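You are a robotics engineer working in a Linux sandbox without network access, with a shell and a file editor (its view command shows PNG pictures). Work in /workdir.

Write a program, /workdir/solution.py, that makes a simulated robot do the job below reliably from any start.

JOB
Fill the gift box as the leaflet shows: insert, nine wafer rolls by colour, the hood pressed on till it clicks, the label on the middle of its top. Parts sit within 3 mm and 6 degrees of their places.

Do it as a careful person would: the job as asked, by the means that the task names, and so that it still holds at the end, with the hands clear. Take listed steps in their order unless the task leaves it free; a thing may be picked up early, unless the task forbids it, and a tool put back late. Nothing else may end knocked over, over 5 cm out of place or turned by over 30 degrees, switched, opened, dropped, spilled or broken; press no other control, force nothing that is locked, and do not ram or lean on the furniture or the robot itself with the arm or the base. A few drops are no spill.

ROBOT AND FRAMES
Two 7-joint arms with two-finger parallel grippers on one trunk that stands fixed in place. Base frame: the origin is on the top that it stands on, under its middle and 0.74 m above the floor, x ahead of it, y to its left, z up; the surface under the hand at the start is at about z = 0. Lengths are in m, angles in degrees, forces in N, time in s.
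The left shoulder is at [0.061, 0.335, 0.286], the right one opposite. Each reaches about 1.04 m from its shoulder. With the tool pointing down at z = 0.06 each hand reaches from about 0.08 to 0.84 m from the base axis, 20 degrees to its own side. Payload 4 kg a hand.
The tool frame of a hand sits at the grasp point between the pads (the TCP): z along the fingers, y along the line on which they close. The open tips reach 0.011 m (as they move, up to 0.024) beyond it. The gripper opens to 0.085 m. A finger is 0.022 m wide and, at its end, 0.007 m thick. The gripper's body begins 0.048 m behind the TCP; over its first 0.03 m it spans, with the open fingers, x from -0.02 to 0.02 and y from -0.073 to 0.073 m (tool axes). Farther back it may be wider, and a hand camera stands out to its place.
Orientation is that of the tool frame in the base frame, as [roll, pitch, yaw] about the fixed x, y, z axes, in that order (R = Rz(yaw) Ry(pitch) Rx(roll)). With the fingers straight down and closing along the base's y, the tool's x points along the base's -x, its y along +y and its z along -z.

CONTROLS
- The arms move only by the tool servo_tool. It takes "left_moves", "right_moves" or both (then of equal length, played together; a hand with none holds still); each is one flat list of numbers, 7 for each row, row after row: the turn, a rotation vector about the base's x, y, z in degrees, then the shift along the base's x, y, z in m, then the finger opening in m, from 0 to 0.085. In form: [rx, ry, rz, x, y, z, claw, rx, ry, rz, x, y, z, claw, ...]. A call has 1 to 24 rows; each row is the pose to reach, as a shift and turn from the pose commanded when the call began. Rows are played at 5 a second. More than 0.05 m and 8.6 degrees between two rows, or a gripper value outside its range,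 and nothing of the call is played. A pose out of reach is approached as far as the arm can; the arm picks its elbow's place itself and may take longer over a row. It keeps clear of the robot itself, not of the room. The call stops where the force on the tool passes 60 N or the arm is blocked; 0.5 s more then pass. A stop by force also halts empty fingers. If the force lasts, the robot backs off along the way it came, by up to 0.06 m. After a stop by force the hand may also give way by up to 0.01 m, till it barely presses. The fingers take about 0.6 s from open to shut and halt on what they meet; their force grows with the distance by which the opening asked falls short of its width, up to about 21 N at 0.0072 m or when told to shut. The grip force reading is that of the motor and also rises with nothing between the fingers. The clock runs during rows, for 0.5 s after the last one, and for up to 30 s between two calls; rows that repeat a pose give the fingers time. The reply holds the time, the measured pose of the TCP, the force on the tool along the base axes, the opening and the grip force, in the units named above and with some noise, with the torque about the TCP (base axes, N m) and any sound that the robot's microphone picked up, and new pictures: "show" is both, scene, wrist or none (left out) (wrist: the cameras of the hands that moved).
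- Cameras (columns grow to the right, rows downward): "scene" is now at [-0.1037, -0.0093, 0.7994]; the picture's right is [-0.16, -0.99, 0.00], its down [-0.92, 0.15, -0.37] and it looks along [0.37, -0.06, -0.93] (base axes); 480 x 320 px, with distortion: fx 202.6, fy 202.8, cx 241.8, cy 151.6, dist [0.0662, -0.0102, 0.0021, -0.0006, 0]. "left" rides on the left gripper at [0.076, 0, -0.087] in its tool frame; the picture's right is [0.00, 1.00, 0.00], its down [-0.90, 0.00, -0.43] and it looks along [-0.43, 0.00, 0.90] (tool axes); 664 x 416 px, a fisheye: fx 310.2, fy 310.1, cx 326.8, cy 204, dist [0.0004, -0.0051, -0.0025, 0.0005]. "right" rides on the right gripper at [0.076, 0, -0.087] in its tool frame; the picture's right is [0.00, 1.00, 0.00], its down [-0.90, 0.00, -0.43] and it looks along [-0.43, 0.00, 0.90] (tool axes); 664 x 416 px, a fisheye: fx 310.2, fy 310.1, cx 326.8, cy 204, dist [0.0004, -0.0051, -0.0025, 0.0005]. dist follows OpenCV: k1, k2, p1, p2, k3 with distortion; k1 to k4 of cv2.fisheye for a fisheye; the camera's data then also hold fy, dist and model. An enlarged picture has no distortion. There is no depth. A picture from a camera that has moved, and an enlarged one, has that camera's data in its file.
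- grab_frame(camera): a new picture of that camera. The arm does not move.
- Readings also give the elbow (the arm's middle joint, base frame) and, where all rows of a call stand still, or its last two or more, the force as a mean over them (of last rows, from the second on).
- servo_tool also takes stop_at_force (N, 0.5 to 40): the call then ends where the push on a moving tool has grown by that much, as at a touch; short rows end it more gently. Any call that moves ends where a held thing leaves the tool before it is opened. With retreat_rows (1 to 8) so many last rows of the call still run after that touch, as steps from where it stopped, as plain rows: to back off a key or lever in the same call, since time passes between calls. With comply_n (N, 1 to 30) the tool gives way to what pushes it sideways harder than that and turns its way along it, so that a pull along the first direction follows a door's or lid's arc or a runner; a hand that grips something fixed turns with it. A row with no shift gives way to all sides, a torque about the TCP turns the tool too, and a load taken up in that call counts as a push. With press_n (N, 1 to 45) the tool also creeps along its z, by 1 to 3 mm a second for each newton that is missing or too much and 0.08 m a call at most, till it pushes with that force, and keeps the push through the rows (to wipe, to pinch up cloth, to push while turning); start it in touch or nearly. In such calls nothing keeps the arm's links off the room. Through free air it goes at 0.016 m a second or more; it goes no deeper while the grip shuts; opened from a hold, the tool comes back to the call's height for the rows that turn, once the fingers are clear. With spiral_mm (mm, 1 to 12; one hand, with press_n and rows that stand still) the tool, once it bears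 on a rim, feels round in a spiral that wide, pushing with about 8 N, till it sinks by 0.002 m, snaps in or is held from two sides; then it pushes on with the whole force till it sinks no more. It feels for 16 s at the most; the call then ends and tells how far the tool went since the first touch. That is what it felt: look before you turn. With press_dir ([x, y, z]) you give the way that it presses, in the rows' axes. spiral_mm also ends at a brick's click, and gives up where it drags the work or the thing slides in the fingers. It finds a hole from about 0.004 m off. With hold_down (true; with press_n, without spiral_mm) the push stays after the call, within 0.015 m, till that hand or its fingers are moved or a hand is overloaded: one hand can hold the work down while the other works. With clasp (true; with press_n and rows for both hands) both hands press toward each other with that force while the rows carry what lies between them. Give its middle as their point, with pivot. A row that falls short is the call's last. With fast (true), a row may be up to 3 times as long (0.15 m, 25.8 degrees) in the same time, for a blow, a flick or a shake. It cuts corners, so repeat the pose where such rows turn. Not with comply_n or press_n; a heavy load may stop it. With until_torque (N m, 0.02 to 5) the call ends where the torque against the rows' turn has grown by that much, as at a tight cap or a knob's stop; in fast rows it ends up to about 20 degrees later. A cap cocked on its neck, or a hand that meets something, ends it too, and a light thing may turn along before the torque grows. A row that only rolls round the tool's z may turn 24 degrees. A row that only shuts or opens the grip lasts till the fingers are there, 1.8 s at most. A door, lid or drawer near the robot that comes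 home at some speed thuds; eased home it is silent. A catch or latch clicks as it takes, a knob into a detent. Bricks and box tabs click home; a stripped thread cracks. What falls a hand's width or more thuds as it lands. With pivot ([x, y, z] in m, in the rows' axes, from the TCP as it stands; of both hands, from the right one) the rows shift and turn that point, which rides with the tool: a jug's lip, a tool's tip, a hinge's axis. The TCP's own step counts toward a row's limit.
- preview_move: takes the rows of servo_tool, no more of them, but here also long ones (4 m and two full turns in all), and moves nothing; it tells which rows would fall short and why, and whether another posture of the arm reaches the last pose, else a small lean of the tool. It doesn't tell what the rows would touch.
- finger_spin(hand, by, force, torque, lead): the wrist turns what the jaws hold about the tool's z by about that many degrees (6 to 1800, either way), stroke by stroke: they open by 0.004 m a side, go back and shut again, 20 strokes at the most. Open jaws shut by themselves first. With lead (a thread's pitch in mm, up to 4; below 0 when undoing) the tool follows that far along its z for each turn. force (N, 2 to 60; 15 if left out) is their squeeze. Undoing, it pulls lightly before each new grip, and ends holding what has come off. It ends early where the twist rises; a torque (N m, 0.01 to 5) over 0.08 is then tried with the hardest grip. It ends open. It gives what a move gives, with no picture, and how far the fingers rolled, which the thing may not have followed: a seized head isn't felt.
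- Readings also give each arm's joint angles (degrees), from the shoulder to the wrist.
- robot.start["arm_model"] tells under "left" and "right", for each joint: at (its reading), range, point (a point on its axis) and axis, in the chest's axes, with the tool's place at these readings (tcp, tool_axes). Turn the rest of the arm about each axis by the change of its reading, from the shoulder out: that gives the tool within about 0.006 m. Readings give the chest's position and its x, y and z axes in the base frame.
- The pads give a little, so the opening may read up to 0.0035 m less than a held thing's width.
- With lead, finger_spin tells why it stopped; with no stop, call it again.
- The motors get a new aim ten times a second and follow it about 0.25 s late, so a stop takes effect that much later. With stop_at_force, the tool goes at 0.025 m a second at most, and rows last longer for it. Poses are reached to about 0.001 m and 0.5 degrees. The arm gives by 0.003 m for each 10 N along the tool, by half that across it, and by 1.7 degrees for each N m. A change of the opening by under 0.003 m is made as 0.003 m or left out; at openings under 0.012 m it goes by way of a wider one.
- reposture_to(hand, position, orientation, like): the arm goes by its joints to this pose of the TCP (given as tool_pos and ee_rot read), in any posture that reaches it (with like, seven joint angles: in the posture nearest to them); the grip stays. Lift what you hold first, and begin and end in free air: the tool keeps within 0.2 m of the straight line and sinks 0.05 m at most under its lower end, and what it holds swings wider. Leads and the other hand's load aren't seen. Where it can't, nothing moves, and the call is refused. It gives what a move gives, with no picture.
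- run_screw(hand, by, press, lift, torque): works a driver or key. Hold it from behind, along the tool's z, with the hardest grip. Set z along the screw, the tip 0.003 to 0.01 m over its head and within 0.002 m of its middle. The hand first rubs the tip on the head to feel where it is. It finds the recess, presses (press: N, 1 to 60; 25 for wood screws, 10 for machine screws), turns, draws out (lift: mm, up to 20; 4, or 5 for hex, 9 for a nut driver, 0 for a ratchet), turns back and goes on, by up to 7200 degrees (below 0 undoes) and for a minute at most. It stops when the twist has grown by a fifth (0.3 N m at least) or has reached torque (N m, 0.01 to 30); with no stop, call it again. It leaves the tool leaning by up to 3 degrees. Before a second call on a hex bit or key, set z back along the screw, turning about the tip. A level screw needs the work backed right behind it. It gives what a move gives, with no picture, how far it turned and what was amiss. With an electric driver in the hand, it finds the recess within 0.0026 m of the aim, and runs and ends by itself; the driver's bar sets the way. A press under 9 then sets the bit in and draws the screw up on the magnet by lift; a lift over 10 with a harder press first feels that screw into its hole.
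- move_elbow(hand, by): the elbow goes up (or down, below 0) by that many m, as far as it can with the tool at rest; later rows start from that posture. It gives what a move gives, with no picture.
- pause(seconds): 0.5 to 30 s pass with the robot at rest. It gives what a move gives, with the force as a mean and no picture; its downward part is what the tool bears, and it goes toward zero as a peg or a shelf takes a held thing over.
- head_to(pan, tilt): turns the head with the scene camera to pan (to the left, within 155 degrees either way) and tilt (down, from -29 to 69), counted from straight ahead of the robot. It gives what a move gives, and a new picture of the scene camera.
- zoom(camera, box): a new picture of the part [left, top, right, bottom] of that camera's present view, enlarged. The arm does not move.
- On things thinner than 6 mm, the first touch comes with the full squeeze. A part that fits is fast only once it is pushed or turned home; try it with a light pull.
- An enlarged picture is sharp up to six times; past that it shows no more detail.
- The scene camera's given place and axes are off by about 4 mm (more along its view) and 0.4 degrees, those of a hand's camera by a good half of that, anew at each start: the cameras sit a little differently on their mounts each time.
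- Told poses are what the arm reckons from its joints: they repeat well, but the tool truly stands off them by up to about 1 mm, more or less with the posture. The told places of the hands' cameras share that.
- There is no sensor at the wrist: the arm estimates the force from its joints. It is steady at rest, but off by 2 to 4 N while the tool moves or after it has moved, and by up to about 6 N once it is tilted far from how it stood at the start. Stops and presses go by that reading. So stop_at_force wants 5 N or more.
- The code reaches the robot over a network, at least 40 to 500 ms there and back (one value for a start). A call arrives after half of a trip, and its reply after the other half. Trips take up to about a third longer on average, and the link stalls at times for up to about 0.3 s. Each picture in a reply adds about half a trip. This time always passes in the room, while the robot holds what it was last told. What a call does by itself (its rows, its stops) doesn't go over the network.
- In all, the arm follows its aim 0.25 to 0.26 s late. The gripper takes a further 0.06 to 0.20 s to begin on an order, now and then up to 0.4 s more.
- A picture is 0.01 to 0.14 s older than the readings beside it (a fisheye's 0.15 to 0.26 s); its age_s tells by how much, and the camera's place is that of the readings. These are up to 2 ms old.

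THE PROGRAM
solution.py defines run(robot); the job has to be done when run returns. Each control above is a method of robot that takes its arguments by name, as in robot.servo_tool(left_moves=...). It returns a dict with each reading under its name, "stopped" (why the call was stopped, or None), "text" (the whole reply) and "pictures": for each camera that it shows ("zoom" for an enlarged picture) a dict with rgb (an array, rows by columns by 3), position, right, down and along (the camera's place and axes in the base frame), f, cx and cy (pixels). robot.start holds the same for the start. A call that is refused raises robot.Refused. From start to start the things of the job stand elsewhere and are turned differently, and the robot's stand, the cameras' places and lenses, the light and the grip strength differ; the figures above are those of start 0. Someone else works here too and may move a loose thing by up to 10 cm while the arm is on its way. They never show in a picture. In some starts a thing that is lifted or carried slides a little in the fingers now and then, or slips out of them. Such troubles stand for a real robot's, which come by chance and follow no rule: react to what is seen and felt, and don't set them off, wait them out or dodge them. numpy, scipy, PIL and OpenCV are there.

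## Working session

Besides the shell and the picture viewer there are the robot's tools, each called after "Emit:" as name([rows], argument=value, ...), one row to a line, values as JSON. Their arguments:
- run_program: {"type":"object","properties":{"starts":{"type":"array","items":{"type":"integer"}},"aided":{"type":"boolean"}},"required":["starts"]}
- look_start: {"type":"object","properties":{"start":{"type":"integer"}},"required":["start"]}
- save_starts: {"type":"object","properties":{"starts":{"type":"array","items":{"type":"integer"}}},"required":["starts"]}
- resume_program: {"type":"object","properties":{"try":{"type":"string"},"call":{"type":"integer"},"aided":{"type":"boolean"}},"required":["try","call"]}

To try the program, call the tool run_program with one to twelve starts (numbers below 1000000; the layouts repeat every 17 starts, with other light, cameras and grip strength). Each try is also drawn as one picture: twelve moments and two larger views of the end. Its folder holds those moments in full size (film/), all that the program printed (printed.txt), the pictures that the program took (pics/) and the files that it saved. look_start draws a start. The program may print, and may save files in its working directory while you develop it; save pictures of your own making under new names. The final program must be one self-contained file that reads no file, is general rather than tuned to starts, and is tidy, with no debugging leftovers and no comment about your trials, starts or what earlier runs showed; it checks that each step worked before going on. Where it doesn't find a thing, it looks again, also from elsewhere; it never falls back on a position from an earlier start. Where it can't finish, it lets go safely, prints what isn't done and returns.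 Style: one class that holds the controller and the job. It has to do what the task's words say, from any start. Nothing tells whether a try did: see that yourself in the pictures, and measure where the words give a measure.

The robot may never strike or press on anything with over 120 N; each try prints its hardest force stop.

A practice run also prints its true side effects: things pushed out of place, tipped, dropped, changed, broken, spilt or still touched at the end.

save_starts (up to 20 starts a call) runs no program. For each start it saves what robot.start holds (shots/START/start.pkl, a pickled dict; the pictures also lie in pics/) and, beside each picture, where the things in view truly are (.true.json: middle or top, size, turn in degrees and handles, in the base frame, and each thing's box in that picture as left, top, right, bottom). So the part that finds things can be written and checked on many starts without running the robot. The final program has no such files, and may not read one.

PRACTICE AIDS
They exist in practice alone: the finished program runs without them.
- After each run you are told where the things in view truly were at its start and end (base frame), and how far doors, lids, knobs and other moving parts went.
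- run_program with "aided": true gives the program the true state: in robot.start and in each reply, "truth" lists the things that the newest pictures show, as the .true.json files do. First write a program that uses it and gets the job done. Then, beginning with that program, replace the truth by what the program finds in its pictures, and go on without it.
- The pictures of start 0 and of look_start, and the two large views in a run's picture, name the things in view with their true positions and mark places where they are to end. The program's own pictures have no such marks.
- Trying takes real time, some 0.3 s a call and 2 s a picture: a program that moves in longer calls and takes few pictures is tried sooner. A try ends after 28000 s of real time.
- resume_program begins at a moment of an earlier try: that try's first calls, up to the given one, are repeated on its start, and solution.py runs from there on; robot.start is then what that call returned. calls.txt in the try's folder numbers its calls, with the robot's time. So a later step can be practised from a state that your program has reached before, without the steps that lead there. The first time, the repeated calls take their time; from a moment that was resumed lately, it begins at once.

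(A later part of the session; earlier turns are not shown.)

```bash
cd /workdir && wc -l dev/parts/*.py && grep '^V' runs/0{42,48,50,51,52}_*/log.txt | grep '54\.' | cut -c1-250
```

```text
  162 dev/parts/a_head.py
  315 dev/parts/b_motion.py
  351 dev/parts/c_vision.py
  900 dev/parts/d_job.py
 1728 total
runs/042_start32/log.txt:V nsert [-0.4 -1.4 19. ] y0 t0 |  hood [ 0. -0. 53.] y0 t0 | label [-0.4 -1.4 96. ] y1 t0 | rolls p-64/9/47/t0 g-47/-14/47/t0 c-32/10/47/t0 p-16/-14/47/t0 g0/10/47/t0 p16/-13/47/t0 c32/11/47/t0 g48/-13/47/t0 p64/12/47/t0 time
runs/048_start1044/log.txt:V nsert [ 0.  0. 19.] y-1 t0 |  hood [ 0.9  0.4 54. ] y-1 t0 | label [-2.4 -2.  98. ] y-28 t0 | rolls p-64/13/47/t0 g-47/-12/47/t0 c-32/13/47/t0 p-15/-11/47/t0 g1/12/47/t0 p16/-12/47/t0 c33/13/47/t0 g48/-13/47/t0 p64/11/47/
runs/050_start1097/log.txt:V nsert [-0.9 -0.5 19. ] y-1 t0 |  hood [-1.4  0.4 54. ] y0 t0 | label [-0.9 -0.5 98. ] y0 t0 | rolls p-65/-12/47/t0 g-48/13/47/t0 c-32/-12/47/t0 p-17/13/47/t0 g-1/-13/47/t0 p15/12/47/t0 c32/-13/47/t0 g48/12/47/t0 p63/-13/4
```

```bash
cd /workdir && cat dev/parts/d_job.py
```

```text
    # ------------------------------------------------------------------ knowing where things are

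    def corners(self, name, pose, margin=0.0):
        """A thing's corners, a margin farther out; of the clear hood, those of its lower part."""
        x, y = np.array(SIZE[name][:2]) / 2 + margin
        return carry(pose, list(product((-x, x), (-y, y), (0, 0.02 if name == 'hood' else SIZE[name][2]))))

    def balls(self, name):
        """Balls that cover a thing that can be carried, in its own frame. A roll's origin is its top."""
        if name in FILLING:
            return chain((0, 0, -0.002), (0, 0, 0.008 - ROLL_LENGTH), 0.0088, 14)
        if name == 'label':
            return np.c_[arc((0, 0, 0), LABEL_RADIUS - 0.003, 0, 330, 12)[0], np.full(12, 0.003)]
        if name == 'block':
            feet = [(x, y, 0.012, 0.012) for x, y in product((-0.026, 0, 0.026), (-0.021, 0, 0.021))]
            return np.r_[feet, moved(frame(LABEL_ON_BLOCK), self.balls('label'))]
        length, width, height = SIZE[name]
        radius = min(width, height) / 2
        return np.concatenate([chain((radius / 2 - length / 2, y, z), (length / 2 - radius / 2, y, z), radius, 12)
                               for y in {radius - width / 2, width / 2 - radius} for z in {radius, height - radius}])

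    def hole(self, index):
        """The pose of a hole's mouth."""
        return self.at['insert'] @ frame((*HOLES[index], SIZE['insert'][2]))

    def note(self, name, pose):
        """Note where a thing is; what has been put together moves as one."""
        joined = ['base'] + [part for part in SEAT if part in self.done]
        if name in joined and name in self.at:
            change = pose @ inv(self.at[name])
            self.at.update({part: change @ self.at[part] for part in joined})
        self.at[name] = pose

    def survey(self):
        """Find the things with the head camera, the arms out of its way."""
        for hand in HANDS:
            self.park(hand)
        self.at.pop('fallen hood', None)
        wanted = {'base': range(0, 180, 3), 'insert': range(0, 360, 3), 'fallen hood': range(0, 360, 3),
                  'hood': range(0, 180, 2), 'rack': range(-135, -45, 3), 'block': range(0, 360, 6)}
        for name, needless in (('base', 'insert' in self.done), ('hood', 'hood' in self.done), ('block', self.peeled),
                               ('fallen hood', 'hood' in self.done or 'hood' not in self.homes)):
            if needless:
                del wanted[name]
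        scores = dict.fromkeys(SURE, 0.0)
        for pan, tilt in ((0, 60), (15, 66), (-15, 54)):
            self.lens['scene'] = self.call('head_to', pan=pan, tilt=tilt)['pictures']['scene']
            shots = [self.look('scene', np.array(list(product((0.08, 0.56), (y - 0.24, y + 0.24), (0,)))))
                     for y in (0, -0.34, 0.34)]
            for name, yaws in list(wanted.items()):
                if name == 'hood' and 'base' not in self.at:
                    continue
                middle = frame((0.31, 0, SEAT[name] if name in self.done else 0))
                pose = self.search(shots, name, middle, (0.23, 0.5), yaws)[0]
                close = self.look('scene', self.corners(name, pose, 0.04))
                pose, scores[name] = self.search([close], name, pose, 0.01, range(-4, 5))
                if scores[name] > self.sure(name):
                    self.note(name, pose)
                    del wanted[name]
                    if name == 'rack':
                        self.stock = self.rack_colours(close, pose)
            if 'leaflet' not in self.at:
                shot = self.look('scene', np.array(list(product((0.35, 0.8), (-0.45, 0.45), (0,)))))
                far = frame((0.62, 0, 0))
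                self.at['leaflet'] = self.search([shot], 'leaflet', far, (0.2, 0.3), range(-123, -56, 3))[0]
            if scores['hood'] > scores['fallen hood']:
                self.at.pop('fallen hood', None)
            unseen = set(wanted) - {'hood' if 'fallen hood' in self.at else 'fallen hood'}
            if not unseen:
                return
        missing = sorted(unseen - set(self.at))
        if missing:
            raise RuntimeError('not found: ' + ', '.join(missing))

    def sure(self, name):
        """The least score at which a thing counts as found; a few rolls make the insert harder to tell."""
        return SURE[name] * (0.6 if name == 'insert' and 0 < len(self.filled) < len(HOLES) else 1)

    def fit_insert(self, shot, pose, slack):
        """Fit the insert's outline where the rolls in it leave it in view.

        That outline is faint under the hood, so a full insert is first told by the tops of its rolls.
        """
        full = len(self.filled) == len(HOLES)
        if full:
            pose, score = self.scan_level(shot, 'filling', pose, 3 * slack[0], 2 * slack[5] + 1)
        view = SimpleNamespace(**{**vars(shot), 'hidden': shot.hidden.copy()})
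        for index in self.filled:
            shaft = chain((*HOLES[index], 0.042), (*HOLES[index], 0.086), 0.0105, 9)
            self.hide(view, moved(pose, shaft))
        fitted, share = self.fit([view], 'insert', pose, slack, 0.0015 if full else 0.004)
        return (fitted if share > 0.7 else pose, 2.4 * score) if full else (fitted, share)

    def measure(self, hand, name, shot=None, wide=True):
        """Measure a standing thing from where the hand is, seeking it all around if it has been moved."""
        guess = self.at[name]
        level = frame(guess[:3, 3], yaw_of(guess))
        for reach, turn in ((0.03, 12), (0.13, 90 if name in ('base', 'hood', 'rack') else 180))[:1 + wide]:
            if shot is None or reach > 0.1:
                shot = self.look(hand, self.corners(name, guess, reach - 0.005))
            pose, score = self.search([shot], name, level, reach, range(-turn, turn + 1, 2 if name == 'hood' else 3))
            if score < 0.8 * self.sure(name):
                continue
            share, slack = 1, (0.005, 0.005, 0, 0, 0, 3)
            if name == 'rack':
                self.stock = self.rack_colours(shot, pose)
            elif name == 'insert':
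                pose, share = self.fit_insert(shot, pose, slack)
            elif hand in self.calibrated and name != 'fallen hood':
                pose, share = self.fit([shot], name, pose, slack)
            if share > 0.42:
                return self.note(name, pose)
        raise RuntimeError(f'the {name} is not where it was')

    def measure_box(self, hand, shot):
        """Measure the box in a picture. Returns whether it was still about where it was thought to be."""
        before = self.at['base']
        if 'insert' not in self.done:
            self.measure(hand, 'base', shot)
        else:
            level = frame((*self.at['insert'][:2, 3], SEAT['insert']), yaw_of(self.at['insert']))
            pose, share = self.fit_insert(shot, level, (0.003, 0.003, 0.0003, 0, 0, 1.5))
            if share > 0.6:
                self.note('insert', pose)
            else:
                self.measure(hand, 'insert', shot)
        distance, angle = apart(before, self.at['base'])
        return distance < 0.012 and angle < 4

    def view_from_above(self, hand, name, height=0.15, twists=(0, 60, -60, 120, -120)):
        """Bring the hand's camera over a thing; twists are the wrist's angles to choose from."""
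        self.park(OTHER[hand])
        place = self.at[name][:3, 3] * (1, 1, 0)
        heading = np.degrees(np.arctan2(*(place - self.arm[hand].shoulder)[1::-1]))
        views = [frame(place + (0, 0, z), heading + 180 + turn) @ DOWN
                 for z in (height, height + 0.07) for turn in twists]
        costs = [self.effort(hand, view, OPEN, rise=0) + rank for rank, view in enumerate(views)]
        self.go(hand, views[int(np.argmin(costs))], OPEN)

    def calibrate(self, hand):
        """Fit the camera's true place on the hand from three views of the base."""
        shots, places = [], []
        for turn, height in ((0, 0.2), (120, 0.14), (-120, 0.14)):
            self.view_from_above(hand, 'base', height, (turn, turn + 20, turn - 20))
            shots.append(self.look(hand, self.corners('base', self.at['base'], 0.03)))
            self.measure(hand, 'base', shots[-1])
            places.append(self.at['base'])
        if max(apart(places[0], place)[0] for place in places) > 0.015:
            raise RuntimeError('the base was moved meanwhile')
        self.at['base'], share = self.fit(shots, 'base', places[0], (0.005, 0.005, 0, 0, 0, 3), 0.007, True)
        if share < 0.7:
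            raise RuntimeError(f'the {hand} camera could not be calibrated')
        self.calibrated.add(hand)

    # ------------------------------------------------------------------ holding things

    def take(self, hand, name, pose):
        """Note the pose of a thing that the hand holds, and where it was first taken."""
        home = self.held[hand].home if self.held[hand] else pose
        self.homes.setdefault(name, home)
        self.held[hand] = SimpleNamespace(name=name, inside=inv(self.tool(hand)) @ pose, home=home)
        self.load[hand] = moved(self.held[hand].inside, self.balls(name))

    def holds(self, hand):
        """Whether the thing taken is still between the fingers. A roll is too soft to be felt, the label too thin."""
        name = self.held[hand] and self.held[hand].name
        if name in FILLING:
            return self.fit_held(hand, self.look(hand, moved(self.tool(hand), self.load[hand])[:, :3]))
        return name == 'label' or name and self.reading[hand + '_finger_gap'] > self.claw[hand] + 0.001

    def fit_held(self, hand, shot):
        """Measure how the held thing sits in the fingers, where it may have slid or swung. Returns whether it does."""
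        name, pads = self.held[hand].name, self.tool(hand) @ frame((0, 0, self.tip(self.claw[hand]) - 0.007))
        swings, slides = np.arange(-15, 15.1, 0.5), np.arange(-14, 14.1) * 0.001
        swung = np.array([pads @ frame(pitch=swing) @ inv(pads) @ self.held_pose(hand) for swing in swings])
        guesses = (np.array([frame((0, 0, slide)) for slide in slides])[:, None] @ swung).reshape(-1, 4, 4)
        doubt = (4 * abs(slides)[:, None] + 0.003 * abs(swings)).ravel()
        guess = guesses[(self.scan(shot, name, guesses) - doubt).argmax()]
        if name in FILLING:
            pose, share = self.fit([shot], name, guess, (0.0005, 0.001, 0.001, 1, 1.5, 0), 0.002)
        else:
            slack = (0.004, 0.002, 0.003, 0.5, 3, 1)
            pose, share = self.best_fit(shot, name, [guess, self.held_pose(hand)], slack, 0.004)
        if share > 0.48:
            self.take(hand, name, pose)
        return share > 0.48

    def held_pose(self, hand):
        return self.tool(hand) @ self.held[hand].inside

    def tool_for(self, hand, pose):
        """The tool's pose that brings the held thing to this pose."""
        return pose @ inv(self.held[hand].inside)

    def pick(self, hand, name, hold, width, squeeze):
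        """Grip a standing thing by this hold. Returns False, and leaves it, if it is found to have been moved."""
        claw, planned = width + 0.014, self.at[name]
        self.park(OTHER[hand])
        self.go(hand, self.aloft(hand, planned @ hold, OPEN), OPEN)
        self.shunned.append((hand, planned @ hold))
        self.measure(hand, name)
        if name == 'insert' and apart(planned, self.at['hood'])[0] < 0.2:
            with suppress(RuntimeError):
                self.measure(hand, 'hood', wide=False)
        if apart(planned, self.at[name])[0] > 0.02 or self.effort(hand, self.at[name] @ hold, claw, (name,)) > 400:
            return False
        planned = self.at[name]
        self.glide(hand, raised(planned @ hold, 0.045), claw=min(claw + 0.008, OPEN), step=0.02)
        self.measure(hand, name)
        if apart(planned, self.at[name])[0] > 0.004:
            return False
        self.glide(hand, raised(self.at[name] @ hold, 0.04), claw=claw)
        if self.move(hand, self.at[name] @ hold, step=0.005, stop_at_force=10):
            raise RuntimeError(f'the fingers met something on the way to the {name}')
        self.grip(hand, width - squeeze)
        self.take(hand, name, self.at[name])
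        if not self.holds(hand):
            raise RuntimeError(f'the fingers closed on nothing instead of the {name}')
        del self.at[name], self.shunned[-1]
        return True

    def release(self, hand, claw):
        self.grip(hand, claw)
        self.held[hand], self.load[hand] = None, np.zeros((0, 4))

    def free_spot(self, hand):
        """A pose on the table, near where the held part came from, with room for the fingers around it."""
        held, best = self.held[hand], (np.inf, None)
        things = [box for name, box in self.obstacles().items() if name != 'table']
        for radius in (0, 0.02, 0.04, 0.06, 0.09):
            for offset in arc((0, 0, 0), radius, 0, 330, 12 if radius else 1)[0]:
                spot = frame(held.home[:3, 3] * (1, 1, 0) + offset, yaw_of(held.home))
                gaps = np.array([clearance(moved(spot, self.balls(held.name)), *box) for box in things])
                cost = 400 * radius + 2000 * (ramp(gaps, 0.05, 0) ** 2).sum()
                if cost < best[0]:
                    cost += self.effort(hand, self.tool_for(hand, spot), self.claw[hand], ('table',))
                    best = cheapest((best, (cost, spot)))
        return held.home if best[1] is None else best[1]

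    def put_down(self, hand):
        """Set the held thing down safely: a part on the table, a roll or the label where it came from."""
        held = self.held[hand]
        spot = self.free_spot(hand) if held.name in SEAT else held.home
        self.go(hand, self.aloft(hand, self.tool_for(hand, spot), self.claw[hand]))
        self.move(hand, self.tool_for(hand, raised(spot, 0.0015)), step=0.005, stop_at_force=7)
        if held.name in SEAT:
            self.at[held.name] = spot
        self.release(hand, self.claw[hand] + 0.015)
        self.rise(hand)

    # ------------------------------------------------------------------ insert and hood

    def hold_on(self, name, yaw, lean, offset):
        """The tool's pose, in the part's own frame, that holds the insert or hood across its width."""
        _, width, height = SIZE[name]
        depth = {'insert': 0.0115, 'hood': 0.028}[name] - 0.011 * abs(np.sin(np.radians(lean)))
        return self.pinch(frame((offset, 0, height - depth)), yaw, lean, width)

    def seat(self, name, turn):
        return self.at['base'] @ frame((0, 0, SEAT[name]), turn)

    def plan_part(self, name):
        """Choose the hand, its hold and the way round in which the part goes onto the base; None if none does."""
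        claw, best = SIZE[name][1] + 0.014, (400, None)
        touch = (name, 'base', 'filling', 'insert') if name == 'hood' else (name, 'base')
        offsets = (0, 0.012, -0.012, 0.025, -0.025, 0.04, -0.04, 0.055, -0.055)
< truncated lines 268-638 >
..., box in self.obstacles().items() if name not in ('table', 'block')]
        poses = [blend(a, b, share) for a, b in zip(way, way[1:]) for share in (0.2, 0.4, 0.6, 0.8, 1)]
        room = [min(clearance(moved(pose, self.balls('block')), *box) for box in things) for pose in way[:1] + poses]
        if min(room) < min(0.003, room[0] - 0.0002):
            return np.inf
        rival = self.parked(OTHER[hand])
        costs, joints = zip(*[self.posture(hand, pose @ hold, SIZE['block'][0], ('block',), rival) for pose in poses])
        return max(costs) if max(costs) < 400 and abs(np.diff(joints, axis=0)).max() < 60 else np.inf

    def peeling_cost(self, hand, flip, spot, rival):
        """The cost of pinching the label beside the other arm, and how far to draw it back before lifting it."""
        bent = self.label_bent(spot)
        grasp, label = bent @ self.label_hold(flip), moved(bent, self.balls('label'))
        for back in (0.07, 0.095, 0.12):
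            shift = self.drawn_back(grasp, back) @ inv(grasp)
            swept = np.concatenate([moved(raised(shift, up), label) for up in np.arange(0.02, 0.13, 0.02)])
            if between(swept, rival) > 0.01:
                way = [raised(self.drawn_back(grasp, by), up) for by, up in product((0, back), (0, 0.02))]
                way += [self.aloft(hand, way[2], 0.016), grasp @ frame(yaw=18), grasp @ frame(yaw=-18)]
                return max(self.posture(hand, pose, 0.016, ('block',), rival)[0] for pose in way), back
        return np.inf, None

    def plan_peeling(self):
        """Choose the hand that holds the block, its hold, the spot where it offers the label, and the pinch."""
        home, width, best = self.at['block'], SIZE['block'][0], (400, None)
        spots = sorted(((300 * np.hypot(x, y) + 0.15 * abs(turn), frame(home[:3, 3] + (x, y, 0), yaw_of(home) + turn))
                        for x, y, turn in product((0, -0.03, -0.06), np.arange(-5, 6) * 0.03, range(-120, 121, 20))),
                       key=lambda spot: spot[0])
        for holder in HANDS:
            hand, holds = OTHER[holder], []
            for yaw, lean, back in product((-90, 90), (0, 10, -10, 20, -20), (-0.014, -0.004, 0.006)):
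                hold = self.pinch(frame((0, back, 0.02)), yaw, lean, width)
                effort = self.effort(holder, home @ hold, OPEN, ('block',), self.parked(hand))
                holds.append((abs(lean) + 600 * (back + 0.014) + effort, hold))
            holds.sort(key=lambda hold: hold[0])
            for flip in (90, -90):
                laying = self.plan_laying(hand, inv(self.label_hold(flip)))[0]
                for moving, spot in spots:
                    cost, grasp = laying + moving, self.label_bent(spot) @ self.label_hold(flip)
                    if cost + holds[0][0] > best[0] or cost + holds[0][0] + self.effort(
                            hand, grasp, 0.016, ('block',), self.parked(holder), 0.08) > best[0]:
                        continue
                    for holding, hold in holds[:12]:
                        effort, joints = self.posture(holder, spot @ hold, width, ('block',), self.parked(hand))
                        if cost + holding + effort < best[0]:
                            peeling, back = self.peeling_cost(hand, flip, spot, self.arm_balls(holder, joints, width))
                            if cost + holding + effort + peeling < best[0]:
                                total = cost + holding + peeling + self.slide_cost(holder, hold, spot)
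                                best = cheapest((best, (total, (holder, hold, spot, flip, back))))
        if best[1] is None:
            raise RuntimeError('the hands find no way to peel the label off')
        return best[1]

    def slide_block(self, hand, way):
        """Slide the held block along a way, and set it on the table."""
        self.glide(hand, *[self.tool_for(hand, pose) for pose in way + [raised(way[-1], -0.004)]], step=0.012)

    def return_block(self, hand):
        """Slide the held block back to where it first stood, and leave it."""
        home, now = self.homes['block'], self.held_pose(hand)
        self.park(OTHER[hand])
        self.slide_block(hand, self.slide_way(home, frame(now[:3, 3] * (1, 1, 0), yaw_of(now)))[::-1])
        self.at['block'] = home
        self.release(hand, OPEN)
        self.rise(hand)

    def peel(self, hand, grasp):
        """Rock the pinched label till it comes off its liner, which a straight pull does not achieve.

        While it sticks, each tilt pries the fingers apart. It is kept lifted, so that it can't stick again.
        """
        for angle, side in product((6, 8, 11, 14, 17, 20, 24, 30), (1, -1, 1, -1)):
            rocked = raised(grasp, 0.0022 + 0.00015 * angle) @ frame(yaw=side * angle)
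            if self.move(hand, rocked, rest=3):
                break
            self.aim[hand] = rocked[:3, 3]
            if self.reading[hand + '_finger_gap'] < 0.0009:
                return self.glide(hand, raised(rocked, 0.004), raised(grasp, 0.016), step=0.004)
        raise RuntimeError('the label does not come off')

    def fetch_label(self):
        """Peel the label off while the other hand holds its block. Returns the hand that has the label."""
        holder = min(HANDS, key=lambda hand: apart(self.tool(hand), self.at['block'])[0])
        self.view_from_above(holder, 'block')
        self.measure(holder, 'block')
        for _ in range(5):
            holder, hold, spot, flip, back = self.plan_peeling()
            if self.pick(holder, 'block', hold, SIZE['block'][0], 0.008):
                break
        else:
            raise RuntimeError('the block does not stay in its place')
        hand, pinch = OTHER[holder], self.label_hold(flip)
        self.slide_block(holder, self.slide_way(self.held_pose(holder), spot))
        self.go(hand, self.aloft(hand, self.drawn_back(self.label_bent(spot) @ pinch, back), 0.016), 0.016)
        label = self.find_label(hand, spot @ frame(LABEL_ON_BLOCK), 0.012)[0]
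        grasp = self.label_bent(label @ inv(frame(LABEL_ON_BLOCK))) @ pinch
        self.glide(hand, self.drawn_back(grasp, back), self.drawn_back(grasp, 0.03), step=0.015)
        try:
            if self.move(hand, grasp, step=0.005, stop_at_force=10):
                raise RuntimeError('the fingers met something on the way to the label')
            self.grip(hand, 0)
            self.peel(hand, grasp)
        except RuntimeError:
            self.move(hand, self.tool(hand), claw=0.012, rest=4)
            self.move(hand, self.drawn_back(grasp, back), step=0.005)
            raise
        self.take(hand, 'label', raised(self.tool(hand) @ inv(pinch), -LABEL_DROOP))
        self.held[hand].home, self.peeled = self.label_bent(self.homes['block']), True
        self.glide(hand, raised(self.drawn_back(grasp, back), 0.02), step=0.01, rest=0)
        self.return_block(holder)
        return hand

    def find_label(self, hand, guess, reach, around=np.zeros((0, 3))):
        """Measure the label in the plane of a pose near it. The picture also takes in these points."""
        other = OTHER[hand]
        shot = self.look(hand, np.r_[around, carry(guess, self.balls('label')[:, :3] * 2)])
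        self.hide(shot, moved(self.tool(other), self.hand_balls(self.claw[other]) + (0, 0, 0, 0.003)))
        pose, score = self.search([shot], 'label', guess, reach, [0])
        pose, share = self.best_fit(shot, 'label', [pose, guess], (0.002, 0.002, 0, 0, 0, 0), 0.0025)
        if max(score, 0.1) + share < 0.75:
            raise RuntimeError('the label is not where it should be')
        return pose, shot

    def see_label(self, presser, guess, reach):
        """Measure the label near a pose, and the box, in one picture. Also tells whether the box has stayed."""
        pose, shot = self.find_label(presser, guess, reach, self.corners('base', self.at['base'], 0.01))
        self.hide_solid(shot, carry(pose, self.balls('label')[:, :3] * 1.25))
        return pose, self.measure_box(presser, shot)

    def label_offset(self, presser, hold):
        """How far the laid label is off the middle of the hood; seen from higher up if glare hides it."""
        for height, reach in ((0.065, 0.012), (0.13, 0.03)):
            self.glide(presser, raised(self.hood_top() @ hold, height), step=0.02)
            with suppress(RuntimeError):
                return apart(self.see_label(presser, self.hood_top(), reach)[0], self.hood_top())[0]
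        raise RuntimeError('the label is not on the hood')

    def aim_label(self, hand):
        """Hold the label just over the hood. Returns its heading, and the other hand's pose that pins it.

        The two arms' readings differ a little, so the label is steered by what the pinning hand sees.
        """
        presser = OTHER[hand]
        for _ in range(4):
            self.park(presser)
            plan = self.plan_laying(hand, self.held[hand].inside)[1]
            if plan is None:
                raise RuntimeError('the hands cannot meet over the hood')
            heading, tilt, pin = plan
            self.go(hand, self.aloft(hand, self.tool_for(hand, self.label_goal(heading, tilt)), 0))
            self.go(presser, raised(self.hood_top(heading) @ pin, 0.12), 0)
            for reach, height in ((0.015, 0.004 + 0.0005 * (tilt - LABEL_TILT)), (0.005, 0)):
                label, stayed = self.see_label(presser, self.held_pose(hand), reach)
                self.take(hand, 'label', label)
                goal = self.tool_for(hand, self.label_goal(heading, tilt))
                if not stayed or self.laying_cost(hand, goal) > 400:
                    break
                self.glide(hand, raised(goal, height), step=0.008)
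                self.glide(presser, raised(self.hood_top(heading) @ pin, 0.06), step=0.02)
            else:
                return heading, pin
        raise RuntimeError('the box does not stay in its place')

    def smooth_label(self, hand):
        """Draw the fingers out from under the pinned label, and press its loose part down with them."""
        laid = self.tool(hand)
        clear = self.drawn_back(laid, 0.04)
        self.move(hand, raised(laid, 0.003), claw=0.007, rest=3)
        self.move(hand, raised(self.drawn_back(laid, 0.014), 0.003), step=0.002, rest=0)
        self.move(hand, raised(clear, 0.007), self.over_label(clear), self.over_label(laid), step=0.005)
        self.move(hand, raised(laid, 0.008), raised(laid, -0.002), step=0.002, stop_at_force=5)
        self.move(hand, raised(laid, 0.008), raised(clear, 0.008), step=0.005, rest=0)

    def place_label(self):
        """Lay the label on the hood: its glue holds it to the lower finger, so the other hand pins it down."""
        hand = next((hand for hand in HANDS if self.held[hand]), None) or self.fetch_label()
        presser = OTHER[hand]
        heading, pin = self.aim_label(hand)
        self.glide(presser, raised(self.hood_top(heading) @ pin, 0.008), step=0.01)
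        self.move(presser, rest=9, press_n=10, hold_down=True, press_dir=[0, 0, -1])
        self.smooth_label(hand)
        self.move(presser, raised(self.tool(presser), 0.035), step=0.005)
        self.grip(hand, 0)
        if self.label_offset(presser, frame(yaw=heading) @ pin) > 0.012:
            raise RuntimeError('the label has stayed on the finger')
        self.release(hand, 0.007)

    def press_label(self):
        """Press the label down all over."""
        hand, hold = self.hover()
        for spot in ((0, 0, 0), *arc((0, 0, 0), 0.014, 0, 270, 4)[0]):
            self.glide(hand, raised(self.hood_top() @ frame(spot) @ hold, 0.003), step=0.01)
            self.move(hand, rest=8, press_n=10, press_dir=[0, 0, -1])
            self.move(hand, raised(self.tool(hand), 0.015), step=0.005, rest=1)

    def check_label(self):
        off = self.label_offset(*self.hover())
        if off > 0.003:
            raise RuntimeError(f'the label lies {off * 1000:.1f} mm off the middle of the hood')

    # ------------------------------------------------------------------ the job

    def unfold(self):
        """Lift both hands and bring the elbows up."""
        for hand in HANDS:
            pose = self.tool(hand)
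            out = pose[:2, 3] - self.arm[hand].shoulder[:2]
            pose[:3, 3] = *(pose[:2, 3] - out * max(0, 1 - 0.4 / norm(out))), 0.38
            self.move(hand, raised(self.tool(hand), max(0, 0.33 - self.tool(hand)[2, 3])), pose, rest=0)
            if abs(self.joints(hand)[2]) > 20:
                self.call('move_elbow', hand=hand, by=0.25)

    def let_go(self, keep=()):
        """Put down what the hands still hold, but for the things to keep, and lift them clear."""
        names = {hand: self.held[hand].name if self.holds(hand) else None for hand in HANDS}
        for hand in sorted(HANDS, key=lambda hand: names[hand] == 'block'):
            if names[hand] == 'block':
                self.return_block(hand)
            elif names[hand] not in (None, *keep):
                self.put_down(hand)
            elif not names[hand] and (self.held[hand] or self.claw[hand] < 0.02):
                self.release(hand, min(self.claw[hand] + 0.012, OPEN))
            self.rise(hand)

    def attempt(self, step, *arguments):
        """Do a step, beginning anew with a look around each time it goes wrong. Returns whether it is done."""
        for tries in range(5):
            try:
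                if tries or not self.at:
                    self.let_go(keep=('label', *FILLING))
                    self.survey()
                if 'fallen hood' in self.at:
                    self.stand_hood_up()
                step(*arguments)
                return True
            except (RuntimeError, self.robot.Refused) as trouble:
                print(f'Trouble: {trouble}.')
        return False

    def run(self):
        """Do the steps in the leaflet's order, clear the hands, and tell what isn't done."""
        steps = {'left camera': (self.calibrate, 'left'), 'right camera': (self.calibrate, 'right'),
                 'insert': (self.place_insert,),
                 **{colour + ' rolls': (self.place_rolls, colour) for colour in FILLING},
                 'hood': (self.place_hood,), 'pressing the hood': (self.press_hood,),
                 'label': (self.place_label,), 'pressing the label': (self.press_label,),
                 'label on the middle': (self.check_label,)}
        self.unfold()
        for name, step in steps.items():
            if not self.attempt(*step):
                break
            self.done.append(name)
        with suppress(RuntimeError, self.robot.Refused):
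            self.let_go()
        for hand in HANDS:
            with suppress(RuntimeError, self.robot.Refused):
                self.park(hand)
        undone = [name for name in steps if name not in self.done]
        print('Not done: ' + ', '.join(undone) if undone else 'The gift box is filled, shut and labelled.')


def run(robot):
    GiftBox(robot).run()
```

```bash
cd /workdir && sed -n 260,500p dev/parts/d_job.py
```

```text
    def seat(self, name, turn):
        return self.at['base'] @ frame((0, 0, SEAT[name]), turn)

    def plan_part(self, name):
        """Choose the hand, its hold and the way round in which the part goes onto the base; None if none does."""
        claw, best = SIZE[name][1] + 0.014, (400, None)
        touch = (name, 'base', 'filling', 'insert') if name == 'hood' else (name, 'base')
        offsets = (0, 0.012, -0.012, 0.025, -0.025, 0.04, -0.04, 0.055, -0.055)
        for hand in HANDS:
            rival = self.parked(OTHER[hand])
            for offset, lean, yaw in product(offsets, (0, 8, -8, 15, -15, 22, 30, 38), (0, 180)):
                cost = abs(lean) + 600 * abs(offset)
                if cost < best[0]:
                    hold = self.hold_on(name, yaw, lean, offset)
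                    cost += self.effort(hand, self.at[name] @ hold, claw, (name,), rival)
                    for turn in (0, 180) if cost < best[0] else ():
                        total = cost + self.effort(hand, self.seat(name, turn) @ hold, claw, touch, rival)
                        if total < best[0]:
                            best = (total, (hand, hold, turn))
        return best[1]

    def fetch_part(self, name):
        """Pick up the insert or hood. Returns the hand, and the way round in which the part is to go."""
        for _ in range(5):
            plan = self.plan_part(name)
            if plan is None and name == 'insert':
                self.put_down(self.fetch_part('hood')[0])
                plan = self.plan_part(name)
            if plan is None:
                raise RuntimeError(f'no hand can take the {name}')
            hand, hold, turn = plan
            if self.pick(hand, name, hold, SIZE[name][1], SQUEEZE):
                self.glide(hand, raised(self.tool(hand), 0.02), step=0.008, rest=0)
                return hand, turn
        raise RuntimeError(f'the {name} does not stay in its place')

    def see_part(self, hand):
        """Measure the held part and the box in one picture. Returns whether both are about as expected."""
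        name, pose = self.held[hand].name, self.held_pose(hand)
        shot = self.look(hand, np.r_[self.corners(name, pose, 0.005), self.corners('base', self.at['base'], 0.01)])
        if not self.holds(hand):
            raise RuntimeError(f'the {name} has slipped out')
        if not self.fit_held(hand, shot):
            self.shunned.append((hand, self.tool(hand)))
            return False
        if name == 'insert':
            self.hide_solid(shot, self.corners(name, self.held_pose(hand), 0.002))
        return self.measure_box(hand, shot)

    def aim_part(self, hand, turn):
        """Hold the part beside the box, where both are seen: best not over the rack, whose wood hides edges."""
        def view(side, askew):
            beside = self.seat(name, turn) @ frame((0, side * (0.1 if name == 'insert' else 0.13), 0), askew)
            pose = self.aloft(hand, self.tool_for(hand, beside), claw)
            over_rack = norm((pose - self.at['rack'])[:2, 3]) < 0.15
            return self.effort(hand, pose, claw, rise=0) + 40 * over_rack + 3 * abs(askew), pose

        name, claw = self.held[hand].name, self.claw[hand]
        for _ in range(4):
            self.go(hand, cheapest(view(*choice) for choice in product((1, -1), (0, 15, -15, 30, -30)))[1])
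            if self.see_part(hand):
                over = self.aloft(hand, self.tool_for(hand, self.seat(name, turn)), claw)
                return self.glide(hand, over, step=0.02)
        raise RuntimeError(f'the {name} cannot be lined up with the box')

    def feel(self, hand, *poses, step=0.0015):
        """Take the held thing gently through these poses. Returns whether it got to the last one."""
        way = [self.tool_for(hand, pose) for pose in poses]
        self.move(hand, *way, step=step, stop_at_force=7)
        return apart(self.tool(hand), way[-1])[0] < 0.002

    def lower_part(self, hand, turn):
        """Dip one end of the held part past the base's rim, bring it against the wall, and let the other follow."""
        name = self.held[hand].name
        end = frame((SIZE[name][0] / 2, 0, 0))
        way = [self.seat(name, turn) @ end @ frame((along, 0, height), pitch=tilt) @ inv(end)
               for along, height, tilt in DIP[name]]
        self.glide(hand, self.tool_for(hand, way[0]), step=0.015)
        self.note('base', shifted(self.at['base'], DIP[name][-1][0] * way[-1][:3, 0]))
        return self.feel(hand, *way[1:])

    def place_insert(self):
        """Set the insert into the base, and see that it sits there."""
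        hand, turn = self.fetch_part('insert')
        for _ in range(3):
            self.aim_part(hand, turn)
            if self.lower_part(hand, turn):
                break
        else:
            raise RuntimeError('the insert does not go into the base')
        self.release(hand, SIZE['insert'][1] + 0.012)
        self.glide(hand, raised(self.tool(hand), 0.09), step=0.02)
        self.grip(hand, OPEN)
        shot = self.look(hand, self.corners('base', self.at['base'], 0.02))
        pose, share = self.fit_insert(shot, self.seat('insert', turn), (0.003, 0.003, 0.003, 2, 2, 2))
        self.hide_solid(shot, self.corners('insert', pose, 0.0007))
        self.at['base'] = self.fit([shot], 'base', self.at['base'], (0.002, 0.002, 0, 0, 0, 1), 0.003)[0]
        distance, angle = apart(pose, self.seat('insert', turn))
        if share < 0.65 or distance > 0.003 or angle > 3:
            raise RuntimeError('the insert does not sit in the base')
        self.at['insert'] = frame((*pose[:2, 3], SEAT['insert']), yaw_of(pose))

    def place_hood(self):
        """Lower the hood over the rolls onto the base."""
        hand, turn = self.fetch_part('hood')
        self.clicked = False
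        for _ in range(3):
            self.aim_part(hand, turn)
            if self.feel(hand, raised(self.seat('hood', turn), 0.032), step=0.005) \
                    and self.see_part(hand) and self.lower_part(hand, turn):
                break
        else:
            raise RuntimeError('the hood does not go over the base')
        self.release(hand, SIZE['hood'][1] + 0.014)
        # The hood may nudge the insert within the base, so its middle is taken between theirs.
        hood = self.seat('hood', turn)
        self.at['hood'] = shifted(hood, (self.at['insert'] - hood)[:3, 3] * (0.5, 0.5, 0))

    def stand_hood_up(self):
        """Stand a fallen hood up: the finger tips press on it near its open end and draw it over its rim.

        The stroke is brisk, since the rim loses its hold on the table a little before the hood tips over.
        """
        def stroke(yaw):
            rim = self.at['fallen hood'] @ frame((0, width / 2, 0))
            spots = [carry(rim @ frame(roll=-angle), (0, -0.02, height)) for angle in (0, 20, 60)]
            spots.append(spots[-1] + 0.04 * rim[:3, 1])
            return [self.pinch(frame(spot, yaw_of(rim)) @ frame((0, 0.011, 0)), yaw, 0, 0) for spot in spots]

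        def cost(hand, yaw):
            return max(self.effort(hand, pose, 0, ('fallen hood',), self.parked(OTHER[hand])) for pose in stroke(yaw))

        _, width, height = SIZE['fallen hood']
        self.at.pop('hood', None)
        hand = min(HANDS, key=lambda hand: norm(self.arm[hand].shoulder - self.at['fallen hood'][:3, 3]))
        self.view_from_above(hand, 'fallen hood', 0.19)
        self.measure(hand, 'fallen hood')
        effort, hand, yaw = cheapest((cost(hand, yaw), hand, yaw) for hand, yaw in product(HANDS, (90, -90)))
        if effort > 400:
            raise RuntimeError('there is no room to stand the fallen hood up')
        start, *way = stroke(yaw)
        self.park(OTHER[hand])
        self.go(hand, raised(start, 0.04), 0)
        self.glide(hand, raised(start, 0.002), step=0.005, stop_at_force=10)
        self.move(hand, rest=6, press_n=6, press_dir=[0, 0, -1])
        above = (self.tool(hand) - start)[2, 3]
        if abs(above) > 0.004:
            raise RuntimeError('the fallen hood does not lie flat')
        self.glide(hand, *[raised(pose, above - 0.0015) for pose in way], step=0.049, rest=4)
        self.survey()
        if 'fallen hood' in self.at:
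            raise RuntimeError('the hood still lies on its side')

    def hood_top(self, heading=0):
        return self.at['hood'] @ frame((0, 0, SIZE['hood'][2]), heading)

    def hover(self):
        """Bring a shut hand over the hood's middle and measure the box. Returns the hand and its hold there."""
        for _ in range(3):
            top, choices = self.hood_top(), []
            for hand, lean, yaw in product(HANDS, (0, 8, -8, 15, -15), range(0, 360, 45)):
                hold = self.pinch(np.eye(4), yaw, lean, 0)
                distance, angle = apart(top @ hold, self.tool(hand))
                effort = self.effort(hand, top @ hold, 0, ('hood', 'filling'), self.parked(OTHER[hand]), 0.07)
                choices.append((effort + abs(lean) + 50 * distance + 0.03 * angle, hand, hold))
            _, hand, hold = cheapest(choices)
            self.park(OTHER[hand])
            self.go(hand, raised(top @ hold, 0.07), 0)
            shot = self.look(hand, self.corners('base', self.at['base'], 0.01))
            if 'label' in self.done:
                self.hide_solid(shot, carry(top, self.balls('label')[:, :3] * 1.4))
            if self.measure_box(hand, shot):
                return hand, hold
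        raise RuntimeError('the box does not stay in its place')

    def press_hood(self):
        """Press on the hood's middle, a little harder each time, till it is heard to click."""
        hand, hold = self.hover()
        spot = self.hood_top() @ hold
        self.glide(hand, raised(spot, 0.018), step=0.01)
        self.move(hand, spot, step=0.002, stop_at_force=5)
        if self.tool(hand)[2, 3] > spot[2, 3] + 0.004:
            raise RuntimeError('the hood stands too high')
        for force, step in ((18, 0.0015), (28, 0.0016), (38, 0.002), (40, 0.004)):
            self.move(hand, raised(spot, -0.0009 * force), step=step, stop_at_force=force)
            self.move(hand, raised(spot, 0.004), step=0.005)
            if self.clicked:
                return
        raise RuntimeError('the hood did not click')

    # ------------------------------------------------------------------ rolls

    def plan_roll(self, colour):
        """Choose a roll of this colour, a hole for it, the hand, and the hand's poses on the roll."""
        best = (500, None)
        slot = next((slot for slot, kind in enumerate(self.stock) if kind == colour), None)
        if slot is None:
            raise RuntimeError(f'no {colour} roll is left in the rack')
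        top = frame(carry(self.at['rack'], (*SLOTS[slot], ROLL_TOP)))
        holes = [index for index in FILLING[colour] if index not in self.filled]
        for hand, lean in product(('right', 'left'), (0, 8, -8, 14, 20, 25, 30)):
            cost = abs(lean) + 60 * (hand == 'left')
            if cost > best[0]:
                continue
            rival = self.parked(OTHER[hand])
            hold = self.pinch(frame((0.005 * np.tan(np.radians(lean)), 0, -0.014 + 0.0001 * abs(lean))), 0, lean, 0)
            picks = [(self.effort(hand, top @ frame(yaw=yaw) @ hold, 0.03, ('stock',), rival), yaw)
                     for yaw in range(0, 360, 15)]
            for index, turn in product(holes, (90, -90)):
                inward = turn * HOLES[index][1] > 0
                goal = self.hole(index) @ frame((0, 0, 0.058), turn)
                total = cost + self.effort(hand, goal @ hold, 0.02, ('filling',), rival) + inward * (6 + abs(lean))
                if total < best[0]:
                    wrist = self.posture(hand, goal @ hold, 0.02, ('filling',), rival)[1][6]
                    for effort, yaw in picks:
                        if total + effort < best[0]:
                            swing = min(abs(q[6] - wrist) for q in self.inverse(hand, top @ frame(yaw=yaw) @ hold))
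                            if total + effort + 0.02 * swing < best[0]:
                                best = (total + effort + 0.02 * swing, (hand, slot, yaw, hold, index, turn))
        if best[1] is None:
            raise RuntimeError(f'no hand can bring a {colour} roll to its hole')
        return best[1]

    def see_roll_top(self, hand, colour, place, reach):
        """The pose of the top of a standing roll near a place."""
        shot = self.look(hand, place + np.array(list(product((-0.03, 0.03), (-0.03, 0.03), (0,)))))
        top, score = self.search([shot], colour, frame(place), reach, [0])
        ahead = self.tool(hand)[:3, 0] * (1, 1, 0)
        guesses = [shifted(top, by * ahead) for by in (0, -0.002, 0.002, -0.0035)]
        top, share = self.best_fit(shot, 'roll top', guesses, (0.003, 0.003, 0, 0, 0, 0), 0.0015)
        if score + share < 0.8 or self.colour_under(shot, top[:3, 3]) != colour:
            raise RuntimeError(f'the {colour} roll does not stand where it should')
        return top

    def roll_slide(self, hand):
        """How far the held roll has slid up in the fingers, as it does when it can't follow the hand."""
        top, slides = frame(self.held_pose(hand)[:3, 3]), np.arange(-20, 12.1, 0.5) * 0.001
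        shot = self.look(hand, carry(top, self.balls(self.held[hand].name)[:4, :3]))
        return slides[self.scan(shot, 'roll top', np.array([raised(top, slide) for slide in slides])).argmax()]

    def fetch_roll(self, hand, colour, slot, yaw, hold):
```

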